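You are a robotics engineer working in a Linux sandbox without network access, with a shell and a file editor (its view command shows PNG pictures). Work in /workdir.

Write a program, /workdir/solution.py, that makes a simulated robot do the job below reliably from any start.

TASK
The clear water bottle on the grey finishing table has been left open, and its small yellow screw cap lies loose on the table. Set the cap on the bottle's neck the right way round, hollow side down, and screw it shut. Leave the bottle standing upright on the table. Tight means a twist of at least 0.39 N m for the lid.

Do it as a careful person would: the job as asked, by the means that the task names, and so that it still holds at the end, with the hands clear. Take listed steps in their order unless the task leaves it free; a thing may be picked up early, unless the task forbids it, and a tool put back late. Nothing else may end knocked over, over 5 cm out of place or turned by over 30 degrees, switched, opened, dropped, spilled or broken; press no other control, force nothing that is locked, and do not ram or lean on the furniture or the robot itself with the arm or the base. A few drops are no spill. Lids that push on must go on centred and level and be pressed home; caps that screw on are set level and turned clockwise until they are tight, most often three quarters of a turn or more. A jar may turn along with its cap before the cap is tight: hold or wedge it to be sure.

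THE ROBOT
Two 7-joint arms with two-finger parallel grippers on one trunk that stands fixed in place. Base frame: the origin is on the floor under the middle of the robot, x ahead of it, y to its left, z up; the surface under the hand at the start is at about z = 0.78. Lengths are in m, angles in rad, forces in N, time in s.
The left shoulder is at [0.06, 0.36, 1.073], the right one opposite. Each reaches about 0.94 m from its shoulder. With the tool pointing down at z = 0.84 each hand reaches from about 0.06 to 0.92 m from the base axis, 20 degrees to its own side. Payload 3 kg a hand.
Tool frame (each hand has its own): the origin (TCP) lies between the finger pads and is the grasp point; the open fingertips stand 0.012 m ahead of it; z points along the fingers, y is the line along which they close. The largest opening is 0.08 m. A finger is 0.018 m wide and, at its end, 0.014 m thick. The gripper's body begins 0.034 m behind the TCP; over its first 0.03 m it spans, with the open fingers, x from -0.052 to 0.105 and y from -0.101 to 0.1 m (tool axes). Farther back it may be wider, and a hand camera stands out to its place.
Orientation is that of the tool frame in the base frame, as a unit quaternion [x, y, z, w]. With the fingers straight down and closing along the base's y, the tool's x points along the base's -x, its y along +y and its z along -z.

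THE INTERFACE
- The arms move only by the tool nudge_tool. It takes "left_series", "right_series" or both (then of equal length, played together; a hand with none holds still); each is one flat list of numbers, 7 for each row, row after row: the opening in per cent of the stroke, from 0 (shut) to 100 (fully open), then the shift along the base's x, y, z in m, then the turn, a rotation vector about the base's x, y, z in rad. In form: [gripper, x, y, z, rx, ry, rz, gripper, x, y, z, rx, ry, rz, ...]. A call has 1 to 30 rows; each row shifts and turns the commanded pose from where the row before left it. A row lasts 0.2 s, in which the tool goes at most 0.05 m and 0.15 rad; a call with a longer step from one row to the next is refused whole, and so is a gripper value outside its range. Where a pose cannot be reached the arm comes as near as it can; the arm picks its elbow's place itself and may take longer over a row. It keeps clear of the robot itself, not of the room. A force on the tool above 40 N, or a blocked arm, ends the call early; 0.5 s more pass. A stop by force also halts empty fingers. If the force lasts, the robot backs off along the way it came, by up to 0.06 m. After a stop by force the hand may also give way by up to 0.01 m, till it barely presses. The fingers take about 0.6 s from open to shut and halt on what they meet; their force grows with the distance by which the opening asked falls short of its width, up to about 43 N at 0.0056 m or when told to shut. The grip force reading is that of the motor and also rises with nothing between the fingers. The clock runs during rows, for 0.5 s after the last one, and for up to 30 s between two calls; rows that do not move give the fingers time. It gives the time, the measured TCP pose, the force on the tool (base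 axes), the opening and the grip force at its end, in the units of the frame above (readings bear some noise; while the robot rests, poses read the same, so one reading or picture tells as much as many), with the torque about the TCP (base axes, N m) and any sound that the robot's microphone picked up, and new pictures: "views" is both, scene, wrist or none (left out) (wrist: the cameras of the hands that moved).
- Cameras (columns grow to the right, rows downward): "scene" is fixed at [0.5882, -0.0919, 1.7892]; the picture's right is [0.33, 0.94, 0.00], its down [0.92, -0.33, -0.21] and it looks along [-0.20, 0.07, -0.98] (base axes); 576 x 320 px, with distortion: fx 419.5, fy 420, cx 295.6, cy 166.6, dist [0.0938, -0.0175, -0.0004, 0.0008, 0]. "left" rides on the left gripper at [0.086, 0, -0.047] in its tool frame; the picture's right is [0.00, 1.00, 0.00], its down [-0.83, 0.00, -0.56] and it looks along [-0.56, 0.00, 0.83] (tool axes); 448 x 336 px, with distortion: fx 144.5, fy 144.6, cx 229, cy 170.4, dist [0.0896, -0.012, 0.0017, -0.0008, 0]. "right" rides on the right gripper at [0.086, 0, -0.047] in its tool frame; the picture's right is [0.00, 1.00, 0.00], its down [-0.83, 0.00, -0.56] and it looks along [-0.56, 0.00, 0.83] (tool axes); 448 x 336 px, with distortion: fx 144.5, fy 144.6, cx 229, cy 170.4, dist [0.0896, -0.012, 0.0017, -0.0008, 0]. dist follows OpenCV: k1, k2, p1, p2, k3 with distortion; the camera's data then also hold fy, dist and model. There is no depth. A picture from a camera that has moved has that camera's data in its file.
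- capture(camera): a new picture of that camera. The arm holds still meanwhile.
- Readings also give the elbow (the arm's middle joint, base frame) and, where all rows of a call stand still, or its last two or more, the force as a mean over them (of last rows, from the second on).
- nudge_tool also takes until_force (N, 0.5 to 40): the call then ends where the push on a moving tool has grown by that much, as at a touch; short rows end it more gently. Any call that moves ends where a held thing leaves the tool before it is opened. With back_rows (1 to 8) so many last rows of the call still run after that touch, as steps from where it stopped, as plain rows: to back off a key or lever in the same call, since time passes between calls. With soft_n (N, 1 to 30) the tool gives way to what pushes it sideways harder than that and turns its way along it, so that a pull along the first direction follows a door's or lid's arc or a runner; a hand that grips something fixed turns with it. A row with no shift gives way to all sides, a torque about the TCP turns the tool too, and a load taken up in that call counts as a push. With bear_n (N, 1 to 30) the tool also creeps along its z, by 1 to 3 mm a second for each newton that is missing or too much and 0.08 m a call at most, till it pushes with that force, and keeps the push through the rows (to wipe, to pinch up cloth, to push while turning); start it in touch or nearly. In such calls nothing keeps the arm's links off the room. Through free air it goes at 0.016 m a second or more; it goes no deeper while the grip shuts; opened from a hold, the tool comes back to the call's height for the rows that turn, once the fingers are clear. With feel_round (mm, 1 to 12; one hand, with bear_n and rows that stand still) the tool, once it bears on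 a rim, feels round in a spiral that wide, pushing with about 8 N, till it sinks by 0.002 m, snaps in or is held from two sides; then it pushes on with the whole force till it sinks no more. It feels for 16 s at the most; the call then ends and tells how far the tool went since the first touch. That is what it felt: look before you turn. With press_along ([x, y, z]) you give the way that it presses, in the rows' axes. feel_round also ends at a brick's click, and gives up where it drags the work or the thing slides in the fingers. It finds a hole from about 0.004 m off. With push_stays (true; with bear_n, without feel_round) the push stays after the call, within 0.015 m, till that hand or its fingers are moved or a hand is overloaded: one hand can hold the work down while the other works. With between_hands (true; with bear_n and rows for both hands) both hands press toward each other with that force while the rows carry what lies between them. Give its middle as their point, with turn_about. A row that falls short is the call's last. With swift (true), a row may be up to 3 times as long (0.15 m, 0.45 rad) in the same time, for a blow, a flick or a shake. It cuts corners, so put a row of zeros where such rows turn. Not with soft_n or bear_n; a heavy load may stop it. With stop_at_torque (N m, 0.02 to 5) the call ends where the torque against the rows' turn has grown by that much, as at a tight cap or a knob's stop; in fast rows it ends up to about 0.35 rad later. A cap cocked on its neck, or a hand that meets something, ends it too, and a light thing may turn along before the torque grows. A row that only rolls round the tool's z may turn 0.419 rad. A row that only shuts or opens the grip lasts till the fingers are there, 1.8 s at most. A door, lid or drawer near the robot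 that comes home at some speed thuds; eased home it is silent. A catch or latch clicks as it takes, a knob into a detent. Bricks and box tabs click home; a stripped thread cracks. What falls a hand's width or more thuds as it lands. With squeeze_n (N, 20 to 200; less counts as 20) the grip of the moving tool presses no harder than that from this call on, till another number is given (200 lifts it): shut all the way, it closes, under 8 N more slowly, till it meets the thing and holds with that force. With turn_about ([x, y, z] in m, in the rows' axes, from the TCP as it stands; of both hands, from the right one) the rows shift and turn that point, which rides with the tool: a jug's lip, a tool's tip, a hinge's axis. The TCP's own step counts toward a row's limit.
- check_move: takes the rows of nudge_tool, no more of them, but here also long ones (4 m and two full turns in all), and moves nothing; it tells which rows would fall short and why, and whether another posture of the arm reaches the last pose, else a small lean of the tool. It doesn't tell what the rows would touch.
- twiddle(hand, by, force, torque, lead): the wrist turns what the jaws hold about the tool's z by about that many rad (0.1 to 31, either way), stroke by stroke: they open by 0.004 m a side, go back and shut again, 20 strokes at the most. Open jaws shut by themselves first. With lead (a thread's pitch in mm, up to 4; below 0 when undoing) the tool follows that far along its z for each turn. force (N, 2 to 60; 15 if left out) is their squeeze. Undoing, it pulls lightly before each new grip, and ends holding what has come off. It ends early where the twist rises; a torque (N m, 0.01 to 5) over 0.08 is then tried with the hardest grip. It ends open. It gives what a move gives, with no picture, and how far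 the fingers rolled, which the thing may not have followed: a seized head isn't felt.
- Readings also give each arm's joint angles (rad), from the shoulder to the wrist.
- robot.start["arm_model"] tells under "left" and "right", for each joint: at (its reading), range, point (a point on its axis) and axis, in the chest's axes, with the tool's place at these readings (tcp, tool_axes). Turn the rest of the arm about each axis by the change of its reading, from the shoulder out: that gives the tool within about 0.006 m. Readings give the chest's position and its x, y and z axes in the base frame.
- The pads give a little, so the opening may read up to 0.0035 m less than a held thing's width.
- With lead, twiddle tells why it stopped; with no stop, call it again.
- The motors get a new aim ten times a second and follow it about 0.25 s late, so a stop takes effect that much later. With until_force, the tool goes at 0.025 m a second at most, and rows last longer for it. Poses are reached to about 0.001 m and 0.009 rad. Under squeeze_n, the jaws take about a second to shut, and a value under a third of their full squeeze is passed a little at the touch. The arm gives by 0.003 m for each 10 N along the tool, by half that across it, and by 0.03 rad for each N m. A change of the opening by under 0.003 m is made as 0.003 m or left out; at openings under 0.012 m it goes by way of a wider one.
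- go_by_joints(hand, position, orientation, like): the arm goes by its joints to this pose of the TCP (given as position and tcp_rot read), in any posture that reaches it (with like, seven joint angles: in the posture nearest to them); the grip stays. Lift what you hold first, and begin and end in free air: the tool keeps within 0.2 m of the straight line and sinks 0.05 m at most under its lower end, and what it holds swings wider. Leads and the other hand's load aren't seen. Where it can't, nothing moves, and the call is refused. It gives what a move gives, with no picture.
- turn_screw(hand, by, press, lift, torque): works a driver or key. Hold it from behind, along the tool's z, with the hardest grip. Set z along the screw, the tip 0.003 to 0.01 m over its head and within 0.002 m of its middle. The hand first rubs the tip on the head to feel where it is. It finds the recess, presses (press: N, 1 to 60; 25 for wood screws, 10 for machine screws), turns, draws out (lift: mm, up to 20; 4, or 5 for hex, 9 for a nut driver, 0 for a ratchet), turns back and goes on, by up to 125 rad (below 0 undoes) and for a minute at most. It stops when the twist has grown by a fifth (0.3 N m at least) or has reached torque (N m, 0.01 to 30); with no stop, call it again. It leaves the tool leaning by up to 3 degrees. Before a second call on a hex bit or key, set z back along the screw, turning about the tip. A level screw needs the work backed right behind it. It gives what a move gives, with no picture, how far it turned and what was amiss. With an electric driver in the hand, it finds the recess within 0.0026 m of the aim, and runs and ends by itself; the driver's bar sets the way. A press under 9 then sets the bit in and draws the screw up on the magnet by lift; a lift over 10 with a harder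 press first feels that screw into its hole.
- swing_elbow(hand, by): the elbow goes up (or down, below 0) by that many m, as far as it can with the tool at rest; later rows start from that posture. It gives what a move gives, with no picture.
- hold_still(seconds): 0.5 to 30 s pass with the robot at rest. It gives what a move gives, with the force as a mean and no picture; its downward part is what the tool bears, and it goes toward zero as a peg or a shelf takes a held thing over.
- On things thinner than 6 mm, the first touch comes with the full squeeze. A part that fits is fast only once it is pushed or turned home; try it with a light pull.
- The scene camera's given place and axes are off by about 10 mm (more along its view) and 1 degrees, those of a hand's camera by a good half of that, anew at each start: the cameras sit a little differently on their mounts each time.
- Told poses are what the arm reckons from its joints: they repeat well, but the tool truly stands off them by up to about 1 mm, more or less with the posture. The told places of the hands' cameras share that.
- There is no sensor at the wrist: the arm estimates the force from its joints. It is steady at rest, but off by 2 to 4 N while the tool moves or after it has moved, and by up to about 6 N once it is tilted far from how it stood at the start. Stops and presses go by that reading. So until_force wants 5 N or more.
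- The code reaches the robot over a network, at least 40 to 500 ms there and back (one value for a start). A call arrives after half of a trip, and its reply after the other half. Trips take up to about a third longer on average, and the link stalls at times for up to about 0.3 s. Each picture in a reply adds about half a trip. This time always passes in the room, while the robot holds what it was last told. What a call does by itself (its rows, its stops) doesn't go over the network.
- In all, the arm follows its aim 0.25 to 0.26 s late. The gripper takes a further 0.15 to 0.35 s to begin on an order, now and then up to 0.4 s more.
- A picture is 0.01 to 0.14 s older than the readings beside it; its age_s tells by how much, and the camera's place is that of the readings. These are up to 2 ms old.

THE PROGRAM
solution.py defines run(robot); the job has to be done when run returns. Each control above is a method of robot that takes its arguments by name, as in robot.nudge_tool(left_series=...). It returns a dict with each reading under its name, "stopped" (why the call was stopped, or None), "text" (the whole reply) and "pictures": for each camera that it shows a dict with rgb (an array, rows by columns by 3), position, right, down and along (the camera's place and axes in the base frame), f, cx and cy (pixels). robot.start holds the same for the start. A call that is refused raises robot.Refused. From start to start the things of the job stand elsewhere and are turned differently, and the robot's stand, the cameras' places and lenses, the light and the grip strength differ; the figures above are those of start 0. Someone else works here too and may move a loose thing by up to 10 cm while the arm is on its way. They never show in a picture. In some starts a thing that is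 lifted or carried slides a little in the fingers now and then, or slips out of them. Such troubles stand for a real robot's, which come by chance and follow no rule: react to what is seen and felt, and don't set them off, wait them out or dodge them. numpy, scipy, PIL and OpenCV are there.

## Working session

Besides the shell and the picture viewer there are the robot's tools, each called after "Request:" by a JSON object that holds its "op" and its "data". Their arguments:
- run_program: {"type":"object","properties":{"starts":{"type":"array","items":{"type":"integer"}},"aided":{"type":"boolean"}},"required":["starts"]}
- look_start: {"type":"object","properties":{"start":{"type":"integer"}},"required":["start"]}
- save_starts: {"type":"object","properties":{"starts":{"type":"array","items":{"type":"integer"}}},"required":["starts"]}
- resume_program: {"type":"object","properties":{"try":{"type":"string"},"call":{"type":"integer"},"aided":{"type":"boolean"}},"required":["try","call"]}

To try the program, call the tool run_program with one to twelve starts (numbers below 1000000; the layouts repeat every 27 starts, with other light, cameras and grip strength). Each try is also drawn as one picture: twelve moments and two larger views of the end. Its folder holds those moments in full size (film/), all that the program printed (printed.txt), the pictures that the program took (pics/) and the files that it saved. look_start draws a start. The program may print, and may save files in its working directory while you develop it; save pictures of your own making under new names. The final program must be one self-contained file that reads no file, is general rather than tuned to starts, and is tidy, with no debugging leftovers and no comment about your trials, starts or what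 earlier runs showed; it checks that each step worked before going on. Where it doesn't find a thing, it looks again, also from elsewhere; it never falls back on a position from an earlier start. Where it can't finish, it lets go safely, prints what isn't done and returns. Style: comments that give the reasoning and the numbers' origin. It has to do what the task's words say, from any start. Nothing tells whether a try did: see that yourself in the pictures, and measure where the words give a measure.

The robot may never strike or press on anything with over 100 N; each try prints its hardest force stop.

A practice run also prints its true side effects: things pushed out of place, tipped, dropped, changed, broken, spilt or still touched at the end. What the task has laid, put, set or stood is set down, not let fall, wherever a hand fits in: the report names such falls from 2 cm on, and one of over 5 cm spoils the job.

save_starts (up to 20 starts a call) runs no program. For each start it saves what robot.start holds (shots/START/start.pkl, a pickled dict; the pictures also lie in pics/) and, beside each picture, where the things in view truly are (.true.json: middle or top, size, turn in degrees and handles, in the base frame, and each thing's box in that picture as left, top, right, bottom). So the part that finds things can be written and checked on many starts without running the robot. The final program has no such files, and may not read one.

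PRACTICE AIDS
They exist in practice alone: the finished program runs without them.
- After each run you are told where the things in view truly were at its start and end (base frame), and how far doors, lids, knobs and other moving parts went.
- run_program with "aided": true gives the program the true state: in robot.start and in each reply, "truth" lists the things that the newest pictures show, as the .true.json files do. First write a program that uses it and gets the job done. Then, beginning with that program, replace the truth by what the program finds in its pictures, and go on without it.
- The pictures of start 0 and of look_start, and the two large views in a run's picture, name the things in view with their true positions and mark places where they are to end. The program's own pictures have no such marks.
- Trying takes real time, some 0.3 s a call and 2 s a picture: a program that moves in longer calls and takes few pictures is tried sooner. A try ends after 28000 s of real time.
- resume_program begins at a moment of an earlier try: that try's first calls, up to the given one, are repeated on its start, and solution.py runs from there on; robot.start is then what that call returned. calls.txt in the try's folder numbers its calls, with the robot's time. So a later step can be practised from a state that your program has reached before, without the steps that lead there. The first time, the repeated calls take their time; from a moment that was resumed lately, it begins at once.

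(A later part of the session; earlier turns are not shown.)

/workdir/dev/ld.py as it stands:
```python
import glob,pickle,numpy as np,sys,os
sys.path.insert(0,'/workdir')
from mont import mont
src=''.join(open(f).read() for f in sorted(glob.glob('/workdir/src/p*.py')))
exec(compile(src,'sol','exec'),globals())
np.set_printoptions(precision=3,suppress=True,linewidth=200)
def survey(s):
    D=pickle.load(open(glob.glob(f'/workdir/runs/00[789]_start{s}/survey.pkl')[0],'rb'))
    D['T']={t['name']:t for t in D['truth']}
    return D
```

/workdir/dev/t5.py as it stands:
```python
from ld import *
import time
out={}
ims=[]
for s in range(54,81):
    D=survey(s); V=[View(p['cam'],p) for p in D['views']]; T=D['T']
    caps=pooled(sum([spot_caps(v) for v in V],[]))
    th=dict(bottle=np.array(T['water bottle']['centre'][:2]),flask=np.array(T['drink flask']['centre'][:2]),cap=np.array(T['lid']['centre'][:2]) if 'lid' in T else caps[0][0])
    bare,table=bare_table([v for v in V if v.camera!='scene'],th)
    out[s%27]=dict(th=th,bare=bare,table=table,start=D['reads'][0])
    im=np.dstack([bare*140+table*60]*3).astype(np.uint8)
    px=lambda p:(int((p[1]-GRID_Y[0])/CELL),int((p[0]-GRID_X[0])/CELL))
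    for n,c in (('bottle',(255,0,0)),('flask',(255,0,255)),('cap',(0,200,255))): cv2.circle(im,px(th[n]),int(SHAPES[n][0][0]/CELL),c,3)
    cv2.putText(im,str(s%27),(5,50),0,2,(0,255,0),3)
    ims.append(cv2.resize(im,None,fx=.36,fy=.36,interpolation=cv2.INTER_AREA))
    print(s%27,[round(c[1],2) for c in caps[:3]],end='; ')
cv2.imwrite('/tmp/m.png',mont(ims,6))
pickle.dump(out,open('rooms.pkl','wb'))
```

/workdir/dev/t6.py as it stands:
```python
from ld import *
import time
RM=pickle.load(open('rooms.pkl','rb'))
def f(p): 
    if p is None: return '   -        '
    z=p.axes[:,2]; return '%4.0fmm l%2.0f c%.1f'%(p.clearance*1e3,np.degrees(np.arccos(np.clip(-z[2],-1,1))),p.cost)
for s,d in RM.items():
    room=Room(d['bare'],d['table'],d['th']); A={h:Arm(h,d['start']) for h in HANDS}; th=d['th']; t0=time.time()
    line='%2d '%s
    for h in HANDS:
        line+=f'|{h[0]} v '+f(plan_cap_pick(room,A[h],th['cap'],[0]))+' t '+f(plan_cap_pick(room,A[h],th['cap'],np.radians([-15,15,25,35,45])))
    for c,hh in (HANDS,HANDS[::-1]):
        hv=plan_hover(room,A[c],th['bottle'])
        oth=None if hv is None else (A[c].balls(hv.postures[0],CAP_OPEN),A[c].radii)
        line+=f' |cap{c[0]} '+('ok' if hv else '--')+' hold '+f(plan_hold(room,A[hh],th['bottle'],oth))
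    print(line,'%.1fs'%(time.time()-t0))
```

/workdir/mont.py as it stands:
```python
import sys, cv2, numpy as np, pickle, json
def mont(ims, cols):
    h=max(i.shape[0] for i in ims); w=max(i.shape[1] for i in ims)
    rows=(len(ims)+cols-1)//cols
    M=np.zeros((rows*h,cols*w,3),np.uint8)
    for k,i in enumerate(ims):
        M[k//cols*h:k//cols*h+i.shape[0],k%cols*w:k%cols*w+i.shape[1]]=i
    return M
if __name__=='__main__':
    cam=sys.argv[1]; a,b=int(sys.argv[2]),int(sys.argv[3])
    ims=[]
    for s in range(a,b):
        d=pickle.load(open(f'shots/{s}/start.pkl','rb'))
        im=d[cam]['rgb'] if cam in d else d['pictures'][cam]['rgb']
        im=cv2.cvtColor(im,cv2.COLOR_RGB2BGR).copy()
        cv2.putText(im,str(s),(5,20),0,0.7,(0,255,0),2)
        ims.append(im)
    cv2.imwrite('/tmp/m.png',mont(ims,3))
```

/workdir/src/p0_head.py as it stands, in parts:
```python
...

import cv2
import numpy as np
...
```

View /tmp/m.png

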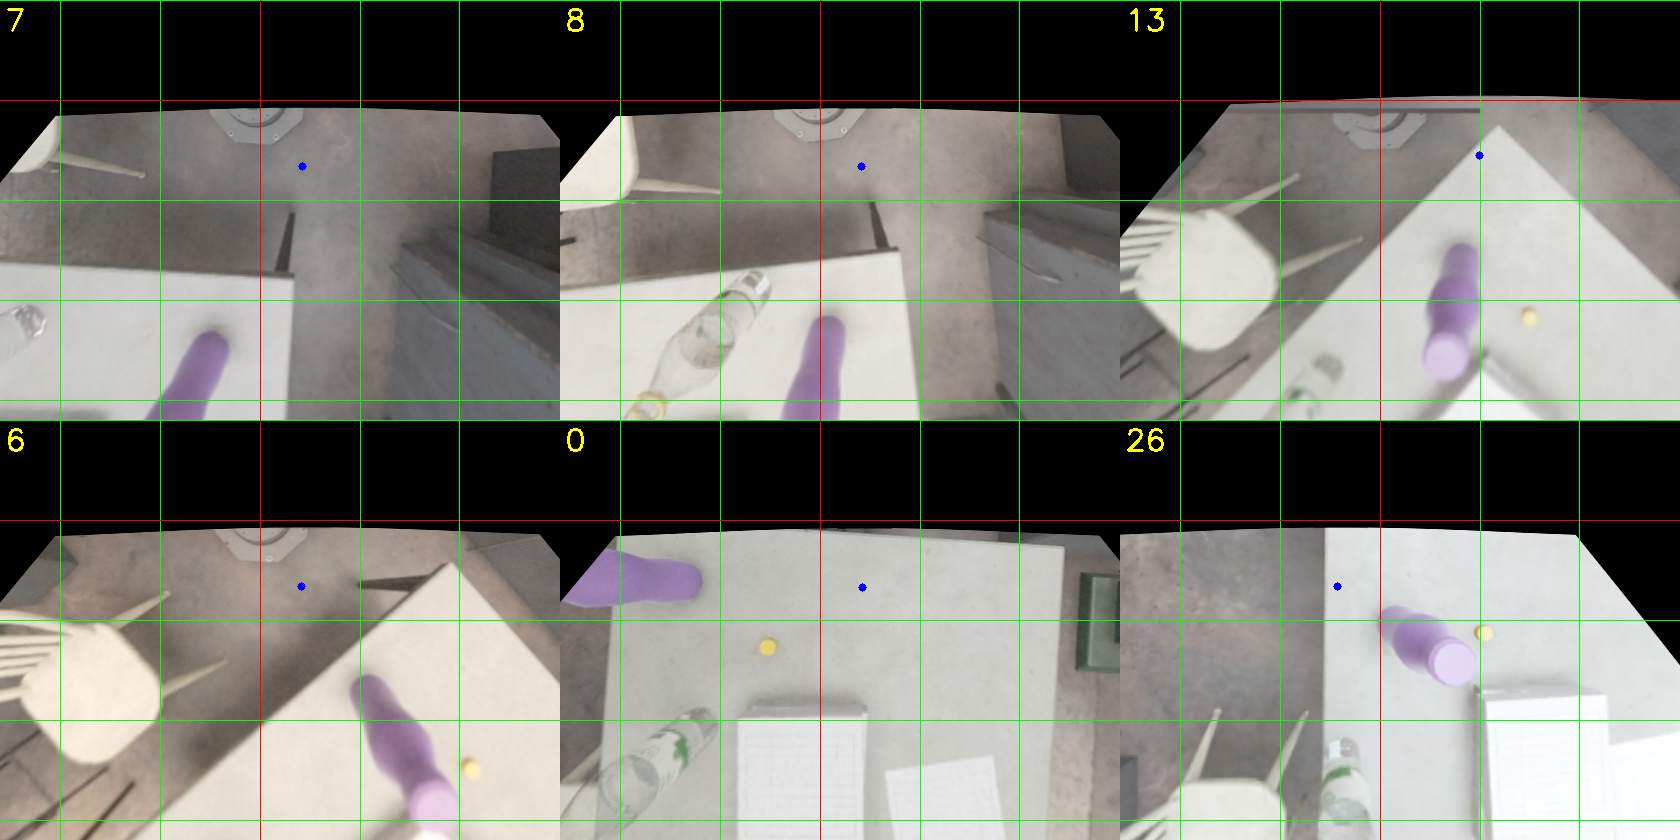

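```bash
cd /workdir/dev; sed -i '/^import collections, copy$/d' ../src/p3_plan.py; sed -i 's/^import cv2$/import collections\nimport copy\n\nimport cv2/' ../src/p0_head.py
python3 t5.py && python3 t6.py
```

```text
0 [1.83, 0.16]; 1 [2.29, 0.28]; 2 [1.37, 0.41, 0.25]; 3 [1.77, 0.23, 0.1]; 4 [2.02, 0.11]; 5 [1.39]; 6 [1.05, 0.15, 0.14]; 7 [1.95]; 8 [0.73, 0.72]; 9 [2.0, 0.19, 0.13]; 10 [1.71, 0.19, 0.18]; 11 [1.36, 0.2]; 12 [2.38]; 13 [0.92, 0.14, 0.12]; 14 [2.14, 0.34]; 15 [2.52, 0.39, 0.24]; 16 [0.94, 0.25, 0.14]; 17 [1.87, 0.25, 0.15]; 18 [2.05, 0.18, 0.15]; 19 [1.6, 0.34, 0.11]; 20 [0.95, 0.11]; 21 [1.76, 0.14]; 22 [2.23, 0.17]; 23 [1.72, 0.34]; 24 [1.77, 0.14, 0.13]; 25 [2.29]; 26 [1.56, 0.42, 0.2];  0 |l v   49mm l 0 c0.0 t   40mm l15 c0.4|r v   49mm l 0 c0.1 t   40mm l15 c0.5 |capl ok hold   20mm l90 c2.3 |capr ok hold   26mm l90 c1.6 0.7s
 1 |l v   41mm l 0 c0.2 t   40mm l15 c0.4|r v    -         t   43mm l25 c0.8 |capl -- hold   26mm l90 c1.6 |capr ok hold    -         0.3s
 2 |l v    -         t   40mm l15 c0.5|r v    -         t    -         |capl -- hold   50mm l90 c0.2 |capr ok hold    -         0.2s
 3 |l v    -         t   30mm l35 c1.7|r v    -         t    -         |capl ok hold    -         |capr ok hold    -         0.5s
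 4 |l v   54mm l 0 c0.1 t   41mm l15 c0.4|r v   54mm l 0 c0.1 t   41mm l15 c0.4 |capl ok hold    -         |capr -- hold   26mm l90 c1.6 0.6s
 5 |l v   31mm l 0 c0.8 t   37mm l15 c0.5|r v   32mm l 0 c0.9 t   37mm l15 c0.6 |capl ok hold    -         |capr ok hold    -         0.6s
 6 |l v   51mm l 0 c0.1 t   43mm l15 c0.4|r v    -         t    -         |capl -- hold   31mm l90 c1.2 |capr -- hold   54mm l90 c0.2 0.3s
 7 |l v    -         t    -        |r v    -         t    -         |capl -- hold   65mm l90 c0.1 |capr ok hold    -         0.2s
 8 |l v    -         t    -        |r v    -         t    -         |capl ok hold    -         |capr ok hold    -         0.4s
 9 |l v    -         t    -        |r v    -         t    -         |capl -- hold   65mm l90 c0.1 |capr ok hold    -         0.2s
10 |l v    -         t   35mm l35 c1.3|r v    -         t    -         |capl -- hold   42mm l90 c0.3 |capr ok hold    -         0.3s
11 |l v   53mm l 0 c0.0 t   41mm l15 c0.4|r v   52mm l 0 c0.1 t   41mm l15 c0.4 |capl -- hold   25mm l90 c1.5 |capr -- hold   35mm l90 c1.2 0.5s
12 |l v    -         t   46mm l35 c0.9|r v    -         t    -         |capl -- hold   31mm l90 c1.2 |capr -- hold   46mm l90 c0.6 0.2s
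13 |l v    -         t   50mm l25 c0.5|r v    -         t    -         |capl ok hold    -         |capr -- hold   59mm l90 c0.1 0.4s
14 |l v   24mm l 0 c2.0 t   40mm l15 c0.6|r v    -         t    -         |capl -- hold   27mm l90 c1.6 |capr ok hold    -         0.3s
15 |l v   48mm l 0 c0.0 t   40mm l15 c0.4|r v   48mm l 0 c0.1 t   40mm l15 c0.4 |capl -- hold   30mm l90 c1.0 |capr ok hold    -         0.5s
16 |l v    -         t    -        |r v    -         t    -         |capl ok hold    -         |capr ok hold    -         0.4s
17 |l v   40mm l 0 c0.3 t   40mm l15 c0.4|r v    -         t   35mm l45 c2.0 |capl -- hold   29mm l90 c1.5 |capr -- hold    -         0.3s
18 |l v   52mm l 0 c0.1 t   40mm l15 c0.4|r v   50mm l 0 c0.2 t   40mm l15 c0.5 |capl -- hold   64mm l90 c0.1 |capr -- hold   44mm l90 c0.4 0.5s
19 |l v   55mm l 0 c0.0 t   44mm l15 c0.3|r v   54mm l 0 c0.2 t   40mm l15 c0.5 |capl ok hold    -         |capr ok hold   34mm l90 c0.7 0.6s
20 |l v    -         t   23mm l45 c3.6|r v    -         t   23mm l45 c2.9 |capl ok hold   44mm l90 c0.2 |capr ok hold   25mm l90 c1.5 0.5s
21 |l v   49mm l 0 c0.0 t   41mm l15 c0.4|r v   50mm l 0 c0.1 t   40mm l15 c0.5 |capl -- hold   46mm l90 c0.2 |capr ok hold    -         0.6s
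22 |l v    -         t   47mm l35 c1.5|r v    -         t    -         |capl -- hold   65mm l90 c0.1 |capr ok hold    -         0.1s
23 |l v   39mm l 0 c0.3 t   42mm l25 c0.6|r v   39mm l 0 c0.4 t   42mm l25 c0.6 |capl -- hold   52mm l90 c0.2 |capr ok hold    -         0.6s
24 |l v    -         t    -        |r v    -         t    -         |capl -- hold   56mm l90 c0.1 |capr ok hold    -         0.2s
25 |l v    -         t   43mm l25 c0.6|r v    -         t    -         |capl -- hold   58mm l90 c0.1 |capr ok hold    -         0.2s
26 |l v   42mm l 0 c0.2 t   43mm l15 c0.3|r v   42mm l 0 c0.3 t   43mm l15 c0.4 |capl -- hold   42mm l90 c0.5 |capr ok hold    -         0.6s
```

```bash
cd /workdir && ls . src dev runs && wc -l src/*
```

```text
.:
dev
lay.py
layouts.json
mont.py
pics
pm.py
runs
shots
solution.py
src
start0

dev:
base.py
e1.py
e2.py
e3.py
e4.py
e5.py
kin0.py
ld.py
rooms.pkl
t1.py
t2.py
t3.py
t4.py
t5.py
t6.py

runs:
003_start0
004_start0
005_start0
006_start4
007_start54
007_start55
007_start56
007_start57
007_start58
007_start59
007_start60
007_start61
007_start62
008_start63
008_start64
008_start65
008_start66
008_start67
008_start68
008_start69
008_start70
008_start71
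009_start72
009_start73
009_start74
009_start75
009_start76
009_start77
009_start78
009_start79
009_start80

src:
p0_head.py
p1_eyes.py
p2_arms.py
p3_plan.py
   44 src/p0_head.py
  177 src/p1_eyes.py
  136 src/p2_arms.py
  122 src/p3_plan.py
  479 total
```

```bash
cd /workdir && cat src/p0_head.py src/p1_eyes.py
```

```text
"""Screw the loose yellow cap onto the clear water bottle."""
import collections
import copy

import cv2
import numpy as np
from scipy import ndimage, sparse
from scipy.optimize import least_squares
from scipy.spatial.transform import Rotation

HANDS = ("left", "right")
UP = np.array([0.0, 0.0, 1.0])

TABLE = 0.78
CAP_R, CAP_H = 0.016, 0.013
BOTTLE_R, BOTTLE_H = 0.0375, 0.258
RING_R, RING_Z = 0.0155, TABLE + 0.2445
LABEL_Z = (TABLE + 0.085, TABLE + 0.15)
FLASK_R, FLASK_H = 0.038, 0.252
FLASK_PROFILE = ((0.01, 0.030), (0.05, 0.031), (0.10, 0.028), (0.16, 0.034), (0.21, 0.020), (0.245, 0.019))
CLUTTER_H = 0.06
SHAPES = {"bottle": ((BOTTLE_R, TABLE + 0.195), (0.028, TABLE + 0.222), (0.018, TABLE + 0.265)),
          "flask": ((FLASK_R + 0.002, TABLE + 0.19), (0.033, TABLE + 0.212), (0.025, TABLE + FLASK_H)),
          "cap": ((CAP_R, TABLE + CAP_H),)}

CELL = 0.002
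GRID_X, GRID_Y = np.arange(0.15, 1.10, CELL), np.arange(-0.65, 0.80, CELL)


def unit(v):
    return v / np.linalg.norm(v, axis=-1, keepdims=True)


def at(xy, z):
    return np.array([xy[0], xy[1], z], float)


def turn(rotvec):
    return Rotation.from_rotvec(rotvec).as_matrix()


def turn_between(a, b):
    return Rotation.from_matrix(b @ np.swapaxes(a, -1, -2)).as_rotvec()


class View:
    def __init__(self, camera, picture):
        self.camera = camera
        self.told_place = np.array(picture["position"], float)
        self.told_axes = Rotation.from_matrix(np.array([picture[k] for k in ("right", "down", "along")]).T).as_matrix()
        self.focal = np.array([picture["f"], picture.get("fy", picture["f"])], float)
        self.middle = np.array([picture["cx"], picture["cy"]], float)
        self.dist = np.array(picture.get("dist", np.zeros(5)), float)
        self.correct(np.zeros(6))
        rgb = np.asarray(picture["rgb"], np.float32)[..., :3]
        self.size = np.array(rgb.shape[1::-1])
        self.glare = rgb.min(2) > 249
        top = rgb.max(2)
        grey = (top - rgb.min(2) < 0.25 * top) & (top >= np.percentile(top, 60)) & (top < 250)
        cast = np.median(rgb[grey], axis=0) if grey.any() else np.ones(3, np.float32)
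        self.rgb = rgb * (cast.mean() / cast)
        r, g, b = np.moveaxis(self.rgb, 2, 0)
        self.yellow = np.minimum(r, g) - b
        self.level = self.rgb.max(2) + 15
        self.purple = (np.minimum(r, b) - g > 0.08 * self.level) & (b - g > 0.2 * self.level)
        self.green = (g - np.maximum(r, b)) / self.level

    def correct(self, mount):
        self.place = self.told_place + self.told_axes @ mount[:3]
        self.axes = self.told_axes @ turn(mount[3:])

    def project(self, points):
        c = (points - self.place) @ self.axes
        depth = np.maximum(c[..., 2], 1e-3)
        x, y = c[..., 0] / depth, c[..., 1] / depth
        r2 = np.minimum(x * x + y * y, 5.0)
        k1, k2, p1, p2, k3 = self.dist
        radial = 1 + r2 * (k1 + r2 * (k2 + r2 * k3))
        u = x * radial + 2 * p1 * x * y + p2 * (r2 + 2 * x * x)
        v = y * radial + 2 * p2 * x * y + p1 * (r2 + 2 * y * y)
        uv = np.stack([u, v], -1) * self.focal + self.middle
        return np.where(c[..., 2:] > 1e-3, uv, -1e4)

    def on_plane(self, uv, z):
        matrix = np.array([[self.focal[0], 0, self.middle[0]], [0, self.focal[1], self.middle[1]], [0, 0, 1]])
        x, y = cv2.undistortPoints(np.array(uv, float).reshape(1, 1, 2), matrix, self.dist).ravel()
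        ray = self.axes @ [x, y, 1]
        return self.place + ray * (z - self.place[2]) / min(ray[2], -1e-6)

    def shows(self, uv, border=0):
        return np.all((uv >= border) & (uv <= self.size - 1 - border), axis=-1)

    def sample(self, image, uv):
        uv = np.clip(uv, -1e4, 1e4).astype(np.float32)
        flat = uv if uv.ndim == 3 else uv.reshape(1, -1, 2)
        return cv2.remap(image.astype(np.float32), flat, None, cv2.INTER_LINEAR).reshape(uv.shape[:-1])

    def grid_pixels(self, z, step=1):
        x, y = np.meshgrid(GRID_X[::step], GRID_Y[::step], indexing="ij")
        return self.project(np.stack([x, y, np.full_like(x, z)], -1))


def circle(centre, radius, count=48, axis=UP):
    a = unit(np.cross(axis, [1.0, 0, 0] if abs(axis[0]) < 0.9 else [0, 1.0, 0]))
    angle = np.arange(count)[:, None] * 2 * np.pi / count
    return centre + radius * (np.cos(angle) * a + np.sin(angle) * np.cross(axis, a))


def rims(middle, axis=UP, count=48):
    return np.vstack([circle(middle + s * CAP_H / 2 * axis, CAP_R, count, axis) for s in (-1, 1)])


def band(inner, outer, cell=CELL):
    n = int(np.ceil(outer / cell))
    r = cell * np.hypot(*np.mgrid[-n:n + 1, -n:n + 1])
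    kernel = ((r >= inner) & (r <= outer)).astype(np.float32)
    return kernel / kernel.sum()


def peaks(score, least, count=4, step=1):
    score, found = score.copy(), []
    while len(found) < count and score.max() > least:
        i, j = np.unravel_index(score.argmax(), score.shape)
        found.append((np.array([GRID_X[i * step], GRID_Y[j * step]]), float(score[i, j])))
        n = int(0.04 / (CELL * step))
        score[max(i - n, 0):i + n + 1, max(j - n, 0):j + n + 1] = -np.inf
    return found


def pooled(findings, reach=0.03):
    groups = []
    for xy, score in sorted(findings, key=lambda f: -f[1]):
        group = next((g for g in groups if np.linalg.norm(g[0][0] - xy) < reach), None)
        if group is None:
            groups.append([(xy, score)])
        else:
            group.append((xy, score))
    merged = [(np.average([xy for xy, _ in g], axis=0, weights=[s * s for _, s in g]), sum(s for _, s in g))
              for g in groups]
    return sorted(merged, key=lambda f: -f[1])


def spot_caps(view):
    tint, found = view.yellow / view.level, []
    for least in (0.3, 0.19, 0.11):
        count, labels, stats, middles = cv2.connectedComponentsWithStats((tint > least).astype(np.uint8))
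        for k in 1 + np.flatnonzero(stats[1:, 4] >= 6):
            place = view.on_plane(middles[k], TABLE + CAP_H / 2)
            if not (GRID_X[0] < place[0] < GRID_X[-1] and GRID_Y[0] < place[1] < GRID_Y[-1]) \
                    or any(np.linalg.norm(place[:2] - xy) < 0.02 for xy, _ in found):
                continue
            outline = view.project(rims(place))
            expected = cv2.contourArea(cv2.convexHull(outline.astype(np.float32)))
            hull = cv2.convexHull(np.argwhere(labels == k).astype(np.float32))
            if 0.6 < stats[k, 4] / max(expected, 1) < 1.8 and stats[k, 4] > 0.85 * cv2.contourArea(hull) \
                    and view.shows(outline).all():
                around = view.sample(tint, view.project(circle(at(place, TABLE), 2.2 * CAP_R)))
                contrast = np.percentile(tint[labels == k], 75) - 2 * np.median(np.abs(around))
                if contrast > 0.1:
                    found.append((place[:2], float(contrast)))
    return found


def spot_rings(view):
    uv = view.grid_pixels(RING_Z)
    tint = view.sample(np.clip(view.yellow / view.level, 0, 0.4), uv)
    on = cv2.filter2D(tint, -1, band(RING_R - 0.003, RING_R + 0.002))
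    inside = cv2.filter2D(tint, -1, band(0, RING_R - 0.008))
    outside = cv2.filter2D(tint, -1, band(RING_R + 0.007, RING_R + 0.014))
    return peaks(np.where(view.shows(uv, 4), on - 0.7 * inside - 1.5 * outside, 0), 0.025)


def spot_flask(views):
    step, votes = 2, 0
    for view in views:
        hits = [cv2.filter2D(view.sample(view.purple, view.grid_pixels(TABLE + h, step)), -1,
                             band(0.6 * r, r, CELL * step)) for h, r in FLASK_PROFILE]
        votes = votes + np.mean(hits, axis=0) ** 2 * (0.3 if view.camera == "scene" else 1)
    found = peaks(cv2.GaussianBlur(votes, (0, 0), 1), 0.25, 1, step)
    return found[0][0] if found else None


def bare_table(views, things):
    x, y = np.meshgrid(GRID_X, GRID_Y, indexing="ij")
    seeds = np.zeros(x.shape, bool)
    for xy in things.values():
        seeds |= np.abs(np.hypot(x - xy[0], y - xy[1]) - 0.055) < 0.01
    yes, seen = np.zeros(x.shape), np.zeros(x.shape)
    for view in views:
        smooth = cv2.GaussianBlur(view.rgb, (0, 0), 1.2)
        light = np.log(smooth.mean(2) + 10)
        slope = np.hypot(cv2.Sobel(light, -1, 1, 0), cv2.Sobel(light, -1, 0, 1)) / 8
        calm = (slope < 0.014) & (np.ptp(smooth, axis=2) < 0.13 * smooth.max(2)) & ~view.glare
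        hidden = view.purple.astype(np.uint8)
        for radius, top in SHAPES["bottle"] if "bottle" in things else ():
            ends = np.vstack([circle(at(things["bottle"], z), radius + 0.004) for z in (TABLE, top)])
            cv2.fillConvexPoly(hidden, cv2.convexHull(view.project(ends).astype(np.int32)), 1)
        hidden[int(view.middle[1] + 0.33 * view.focal[1]):] = 1
        hidden = cv2.dilate(hidden, np.ones((9, 9), np.uint8))
        calm = cv2.morphologyEx(calm.astype(np.uint8), cv2.MORPH_OPEN, np.ones((3, 3), np.uint8))
        labels = cv2.connectedComponents(calm, connectivity=4)[1]
        uv = view.grid_pixels(TABLE)
        inside = view.shows(uv, 2) & (view.sample(hidden, uv) == 0)
        col, row = np.round(uv[inside]).astype(int).T
        count = np.bincount(labels[row, col][seeds[inside]], minlength=2)
        count[0] = 0
        if count.max() < 100:
            continue
        table = cv2.morphologyEx((labels == count.argmax()).astype(np.uint8), cv2.MORPH_CLOSE, np.ones((5, 5), np.uint8))
        yes[inside] += cv2.dilate(table, np.ones((3, 3), np.uint8))[row, col]
        seen += inside
        seeds |= yes >= 2
    bare = (yes >= 2) | (yes > 0.4 * seen)
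    outline = np.zeros(x.shape, np.uint8)
    if bare.any():
        cv2.fillConvexPoly(outline, cv2.convexHull(np.argwhere(bare)[:, ::-1].astype(np.int32)), 1)
    for name, xy in things.items():
        bare |= (np.hypot(x - xy[0], y - xy[1]) < SHAPES[name][0][0] + 0.025) & (outline > 0)
    specks, _ = ndimage.label(~bare)
    return bare | (np.bincount(specks.ravel())[specks] < 0.04 ** 2 / CELL ** 2), outline > 0
```

```bash
cd /workdir && cat src/p2_arms.py src/p3_plan.py
```

```text
def spin(axis, angle):
    """Rotation matrices about one axis for an array of angles."""
    k = np.cross(np.eye(3), axis)
    angle = np.asarray(angle)[..., None, None]
    return np.eye(3) + np.sin(angle) * k + (1 - np.cos(angle)) * (k @ k)


def apply(matrix, v):
    return (matrix @ v[..., None])[..., 0]


def angle_about(axis, u, v):
    return np.arctan2(np.cross(u, v) @ axis, np.sum(u * v, -1) - (u @ axis) * (v @ axis))


def two_angles(first, second, u, v, sign):
    a, b = v @ first, u @ second
    rest = np.sum(u * u, -1) - a * a - b * b
    via = a[..., None] * first + b[..., None] * second \
        + (sign * np.sqrt(np.where(rest > 0, rest, np.nan)))[..., None] * np.cross(first, second)
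    return angle_about(first, via, v), angle_about(second, u, via)


def tool_axes(heading, lean, flipped=False):
    axes = turn(UP * heading) @ turn([0, -lean, 0]) @ np.diag([-1.0, 1, -1])
    return axes @ np.diag([-1.0, -1, 1]) if flipped else axes


class Arm:
    def __init__(self, hand, start):
        model = start["arm_model"][hand]
        chest, origin = np.array(start["chest axes"]).T, np.array(start["chest position"])
        self.rest = np.array(model["at"])
        self.low, self.high = np.array(model["range"]).T
        self.points = np.array(model["point"]) @ chest.T + origin
        self.axes = unit(np.array(model["axis"]) @ chest.T)
        self.tcp = chest @ model["tcp"] + origin
        self.tool = Rotation.from_matrix(chest @ np.array(model["tool_axes"]).T).as_matrix()
        self.shoulder = self.points[0]
        self.side = 1 if hand == "left" else -1
        shoulder, upper, elbow, wrist = self.points[[0, 2, 3, 4]]
        back = self.axes[4] * np.sign(self.axes[4] @ (elbow - wrist))
        inner = -self.side * self.axes[5]
        balls = [(2, shoulder + f * (upper - shoulder), 0.07) for f in (0.4, 0.7, 1)]
        balls += [(3, elbow + s * self.axes[3], 0.062) for s in (-0.05, 0.05)]
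        balls += [(4, wrist + a * back + b * inner, r) for a, b, r in (
            (0.384, 0, 0.062), (0.32, 0, 0.06), (0.26, 0, 0.058), (0.21, 0.02, 0.052), (0.16, 0.06, 0.042),
            (0.11, 0.075, 0.04), (0.06, 0.078, 0.044), (0, 0.078, 0.05), (0.14, 0.02, 0.035))]
        balls += [(5, wrist + b * inner, 0.052) for b in (0.03, -0.015)]
        self.hand_from = len(balls) + 3
        motor = self.tcp - 0.207 * self.tool[:, 2]
        balls += [(5, (wrist + motor) / 2, 0.052), (5, motor - 0.005 * self.tool[:, 2], 0.05),
                  (5, motor + 0.04 * self.tool[:, 2], 0.048)]
        hand_balls = [(0, 0, -0.125, 0.047), (0, 0.06, -0.125, 0.028), (0, -0.06, -0.125, 0.028),
                      (-0.033, 0, -0.066, 0.02), (0.088, 0, -0.056, 0.023), (0.062, 0, -0.085, 0.016)]
        hand_balls += [(0, y, -0.069, 0.035) for y in (-0.07, -0.035, 0, 0.035, 0.07)]
        hand_balls += [(0, y, -0.051, 0.019) for y in (-0.087, 0.087)]
        balls += [(6, self.tcp + self.tool @ b[:3], b[3]) for b in hand_balls]
        self.ball_links = np.array([b[0] for b in balls])
        self.ball_middles = np.array([b[1] for b in balls])
        self.radii = np.array([b[2] for b in balls] + [0.016, 0.016, 0.011, 0.011])

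    def links(self, q):
        rotation, shift, rotations, shifts = np.eye(3), np.zeros(3), [], []
        for i in range(7):
            joint = spin(self.axes[i], q[..., i] - self.rest[i])
            shift = shift + apply(rotation, self.points[i] - joint @ self.points[i])
            rotation = rotation @ joint
            rotations.append(rotation)
            shifts.append(shift)
        return np.stack(rotations, -3), np.stack(shifts, -2)

    def pose(self, q):
        rotations, shifts = self.links(q)
        return rotations[..., 6, :, :] @ self.tcp + shifts[..., 6, :], rotations[..., 6, :, :] @ self.tool

    def balls(self, q, opening):
        rotations, shifts = self.links(q)
        fingers = [(0, s * (opening / 2 + out), z) for out, z in ((0.012, -0.019), (0.007, 0.002)) for s in (-1, 1)]
        middles = np.vstack([self.ball_middles, self.tcp + np.array(fingers) @ self.tool.T])
        links = np.r_[self.ball_links, [6] * 4]
        return apply(rotations[..., links, :, :], middles) + shifts[..., links, :]

    def slack(self, q):
        straight = q[..., 3] - 0.55
        return np.minimum(np.minimum(q - self.low, self.high - q).min(-1), straight)

    def postures(self, positions, orientations):
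        rolls = np.arange(self.low[6] + 0.15, self.high[6] - 0.15, 0.12)
        index = np.repeat(np.arange(len(positions)), len(rolls))
        q7 = np.tile(rolls, len(positions))
        shoulder, elbow, wrist = self.points[[0, 3, 4]]
        link6 = orientations[index] @ self.tool.T @ spin(self.axes[6], self.rest[6] - q7)
        span = positions[index] + link6 @ (wrist - self.tcp) - shoulder
        upper, fore = np.linalg.norm(shoulder - elbow), np.linalg.norm(wrist - elbow)
        cosine = (upper ** 2 + fore ** 2 - np.sum(span ** 2, -1)) / (2 * upper * fore)
        index, q7, link6, span, cosine = (a[np.abs(cosine) < 1] for a in (index, q7, link6, span, cosine))
        t4 = angle_about(self.axes[3], wrist - elbow, shoulder - elbow) % (2 * np.pi) - np.arccos(cosine)
        joint4 = spin(self.axes[3], t4)
        seen_from_6 = apply(np.swapaxes(link6, 1, 2), -span)
        seen_from_4 = np.swapaxes(joint4, 1, 2) @ (shoulder - elbow) + elbow - wrist
        found = []
        for wrist_sign in (1, -1):
            t5, t6 = two_angles(self.axes[4], self.axes[5], seen_from_6, seen_from_4, wrist_sign)
            link3 = link6 @ np.swapaxes(joint4 @ spin(self.axes[4], t5) @ spin(self.axes[5], t6), 1, 2)
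            for shoulder_sign in (1, -1):
                t1, t2 = two_angles(self.axes[0], self.axes[1], np.tile(self.axes[2], (len(t4), 1)),
                                    link3 @ self.axes[2], shoulder_sign)
                joint3 = np.swapaxes(spin(self.axes[0], t1) @ spin(self.axes[1], t2), 1, 2) @ link3
                t3 = angle_about(self.axes[2], self.axes[3], joint3 @ self.axes[3])
                found.append(np.stack([t1, t2, t3, t4, t5, t6, q7 - self.rest[6]], -1) + self.rest)
        q = self.low + (np.vstack(found) - self.low) % (2 * np.pi)
        good = self.slack(q) > SLACK
        return q[good], np.tile(index, 4)[good]

    def follow(self, q, position, orientation, steps):
        start, axes = self.pose(q)
        rotvec = turn_between(axes, orientation)
        path, missed = [], np.zeros(len(q))
        for k in np.arange(1, steps + 1) / steps:
            aim, aim_axes = start + k * (position - start), turn(k * rotvec) @ axes
            for _ in range(3):
                rotations, shifts = self.links(q)
                tcp = rotations[:, 6] @ self.tcp + shifts[:, 6]
                error = np.hstack([aim - tcp, turn_between(rotations[:, 6] @ self.tool, aim_axes)])
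                joint_axes = apply(rotations, self.axes)
                lever = tcp[:, None] - apply(rotations, self.points) - shifts
                jacobian = np.concatenate([np.cross(joint_axes, lever), joint_axes], -1)
                weights = np.linalg.solve(np.swapaxes(jacobian, 1, 2) @ jacobian + 1e-5 * np.eye(6), error[..., None])
                q = q + np.clip((jacobian @ weights)[..., 0], -0.4, 0.4)
            missed = np.maximum(missed, np.linalg.norm(error, axis=1))
            path.append(q)
        return np.array(path), missed < 0.003

SLACK = 0.1

class Room:
    def __init__(self, bare, table, things):
        self.things = things
        self.to_clutter = CELL * ndimage.distance_transform_edt(bare | ~table)
        self.to_edge = CELL * ndimage.distance_transform_edt(table)
        self.to_table = CELL * ndimage.distance_transform_edt(~table)

    def but(self, **things):
        other = copy.copy(self)
        other.things = {name: xy for name, xy in {**self.things, **things}.items() if xy is not None}
        return other

    @staticmethod
    def look_up(grid, xy):
        i = np.clip(np.round((xy[..., 0] - GRID_X[0]) / CELL), 0, len(GRID_X) - 1).astype(int)
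        j = np.clip(np.round((xy[..., 1] - GRID_Y[0]) / CELL), 0, len(GRID_Y) - 1).astype(int)
        return grid[i, j]

    def floor_space(self, xy, but=None):
        space = self.look_up(self.to_clutter, xy)
        for name, place in self.things.items():
            if name != but:
                space = np.minimum(space, np.linalg.norm(xy - place, axis=-1) - SHAPES[name][0][0])
        return space

    def clearance(self, arm, q, opening, handling=None, other=None):
        middles, radii = arm.balls(q, opening), arm.radii
        xy, z = middles[..., :2], middles[..., 2]
        gap = np.hypot(self.look_up(self.to_clutter, xy), np.maximum(z - TABLE - CLUTTER_H, 0)) - radii + 0.014
        gap[..., :-4] = np.minimum(gap, z - radii - TABLE + 0.016)[..., :-4]
        for name, place in self.things.items():
            part = slice(0, arm.hand_from if name == handling else None)
            for radius, top in SHAPES[name]:
                aside = np.maximum(np.linalg.norm(xy - place, axis=-1) - radius, 0)
                gap[..., part] = np.minimum(gap, np.hypot(aside, np.maximum(z - top, 0)) - radii)[..., part]
        known = np.maximum(0.3 - self.look_up(self.to_table, xy), 0.5 - np.linalg.norm(xy - arm.shoulder[:2], axis=-1))
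        gap = np.minimum(gap, np.minimum(known, xy[..., 0] + 0.17)).min(-1)
        own = np.linalg.norm(middles[..., arm.hand_from:, None, :] - middles[..., None, :9, :], axis=-1)
        gap = np.minimum(gap, (own - radii[arm.hand_from:, None] - radii[:9]).min((-1, -2)))
        if other is not None:
            squares = np.sum(middles ** 2, -1)[..., None] + np.sum(other[0] ** 2, -1) - 2 * middles @ other[0].T
            gap = np.minimum(gap, (np.sqrt(np.maximum(squares, 0)) - radii[:, None] - other[1]).min((-1, -2)) - 0.005)
        return gap


Plan = collections.namedtuple("Plan", "cost clearance axes places postures")


def worry(clearance):
    return 2 * np.clip((ROOMY - clearance) / (ROOMY - CLEAR), 0, None) ** 2


def plan_path(room, arm, options, opening, handling=None, other=None, tries=40):
    """options: (cost, axes, places)"""
    if not options:
        return None
    costs, axes, places = (np.array(column) for column in zip(*options))
    q, index = arm.postures(places[:, 0], axes)
    if not len(q):
        return None
    clear = room.clearance(arm, q, opening, handling, other)
    strain = 0.06 * np.linalg.norm((q - arm.rest) * [1, 1, 1, 0.3, 1, 0.3, 0.3], axis=1) \
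        + 3 * np.clip(0.35 - arm.slack(q), 0, None)
    cost = costs[index] + strain
    order = [k for k in np.argsort(cost + worry(clear)) if clear[k] > CLEAR]
    for first in range(0, min(len(order), 5 * tries), tries):
        pick = np.array(order[first:first + tries])
        path, least, good = [q[pick]], clear[pick], np.ones(len(pick), bool)
        for leg in range(1, places.shape[1]):
            length = np.linalg.norm(places[index[pick], leg] - places[index[pick], leg - 1], axis=1).max()
            steps, reached = arm.follow(path[-1], places[index[pick], leg], axes[index[pick]], int(length / 0.025) + 1)
            good &= reached & (arm.slack(steps).min(0) > SLACK)
            least = np.minimum(least, room.clearance(arm, steps, opening, handling, other).min(0))
            path.append(steps[-1])
        total = np.where(good & (least > CLEAR), cost[pick] + worry(least), np.inf)
        k = total.argmin()
        if np.isfinite(total[k]):
            return Plan(total[k], least[k], axes[index[pick[k]]], places[index[pick[k]]], np.array(path)[:, k])
    return None


def bearing(arm, xy):
    return np.arctan2(xy[1] - arm.shoulder[1], xy[0] - arm.shoulder[0])


def ways_up(arm, place):
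    inward = unit(at(arm.shoulder - place, 0))
    return [(0.3 * back, [place, place + 0.045 * UP, at(place + back * inward, TRAVEL_Z)]) for back in (0, 0.07)]


def cap_grip_height(lean):
    return TABLE + 0.0022 + 0.012 * np.cos(lean) + 0.007 * abs(np.sin(lean))


def plan_cap_pick(room, arm, xy, leans, other=None):
    options = []
    for lean in leans:
        for heading in np.arange(24) * np.pi / 12:
            for extra, places in ways_up(arm, at(xy, cap_grip_height(lean))):
                options.append((extra + 2 * lean ** 2, tool_axes(heading, abs(lean), lean > 0), places))
    return plan_path(room, arm, options, CAP_OPEN, "cap", other)


def plan_hover(room, arm, xy):
    options = [(0, tool_axes(bearing(arm, xy) + swing, 0), [at(xy, TABLE + BOTTLE_H), at(xy, HOVER_Z)])
               for swing in (-0.4, 0, 0.4)]
    return plan_path(room, arm, options, CAP_OPEN, "bottle")


def plan_hold(room, arm, xy, other):
    options = []
    for heading in bearing(arm, xy) + np.radians(np.arange(-110, 111, 10)):
        ahead = np.array([np.cos(heading), np.sin(heading), 0])
        for flipped, z in ((False, TABLE + 0.16), (True, TABLE + 0.125)):
            grip = at(xy, z) - 0.0075 * ahead
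            options.append((0.2 * flipped, tool_axes(heading, np.pi / 2, flipped),
                            [grip, grip - 0.065 * ahead, at(grip - 0.1 * ahead, TRAVEL_Z + 0.04)]))
    return plan_path(room, arm, options, 0.08, "bottle", other)

CLEAR, ROOMY = 0.02, 0.05
TRAVEL_Z, HOVER_Z, CAP_OPEN = TABLE + 0.32, TABLE + 0.30, 0.056
```

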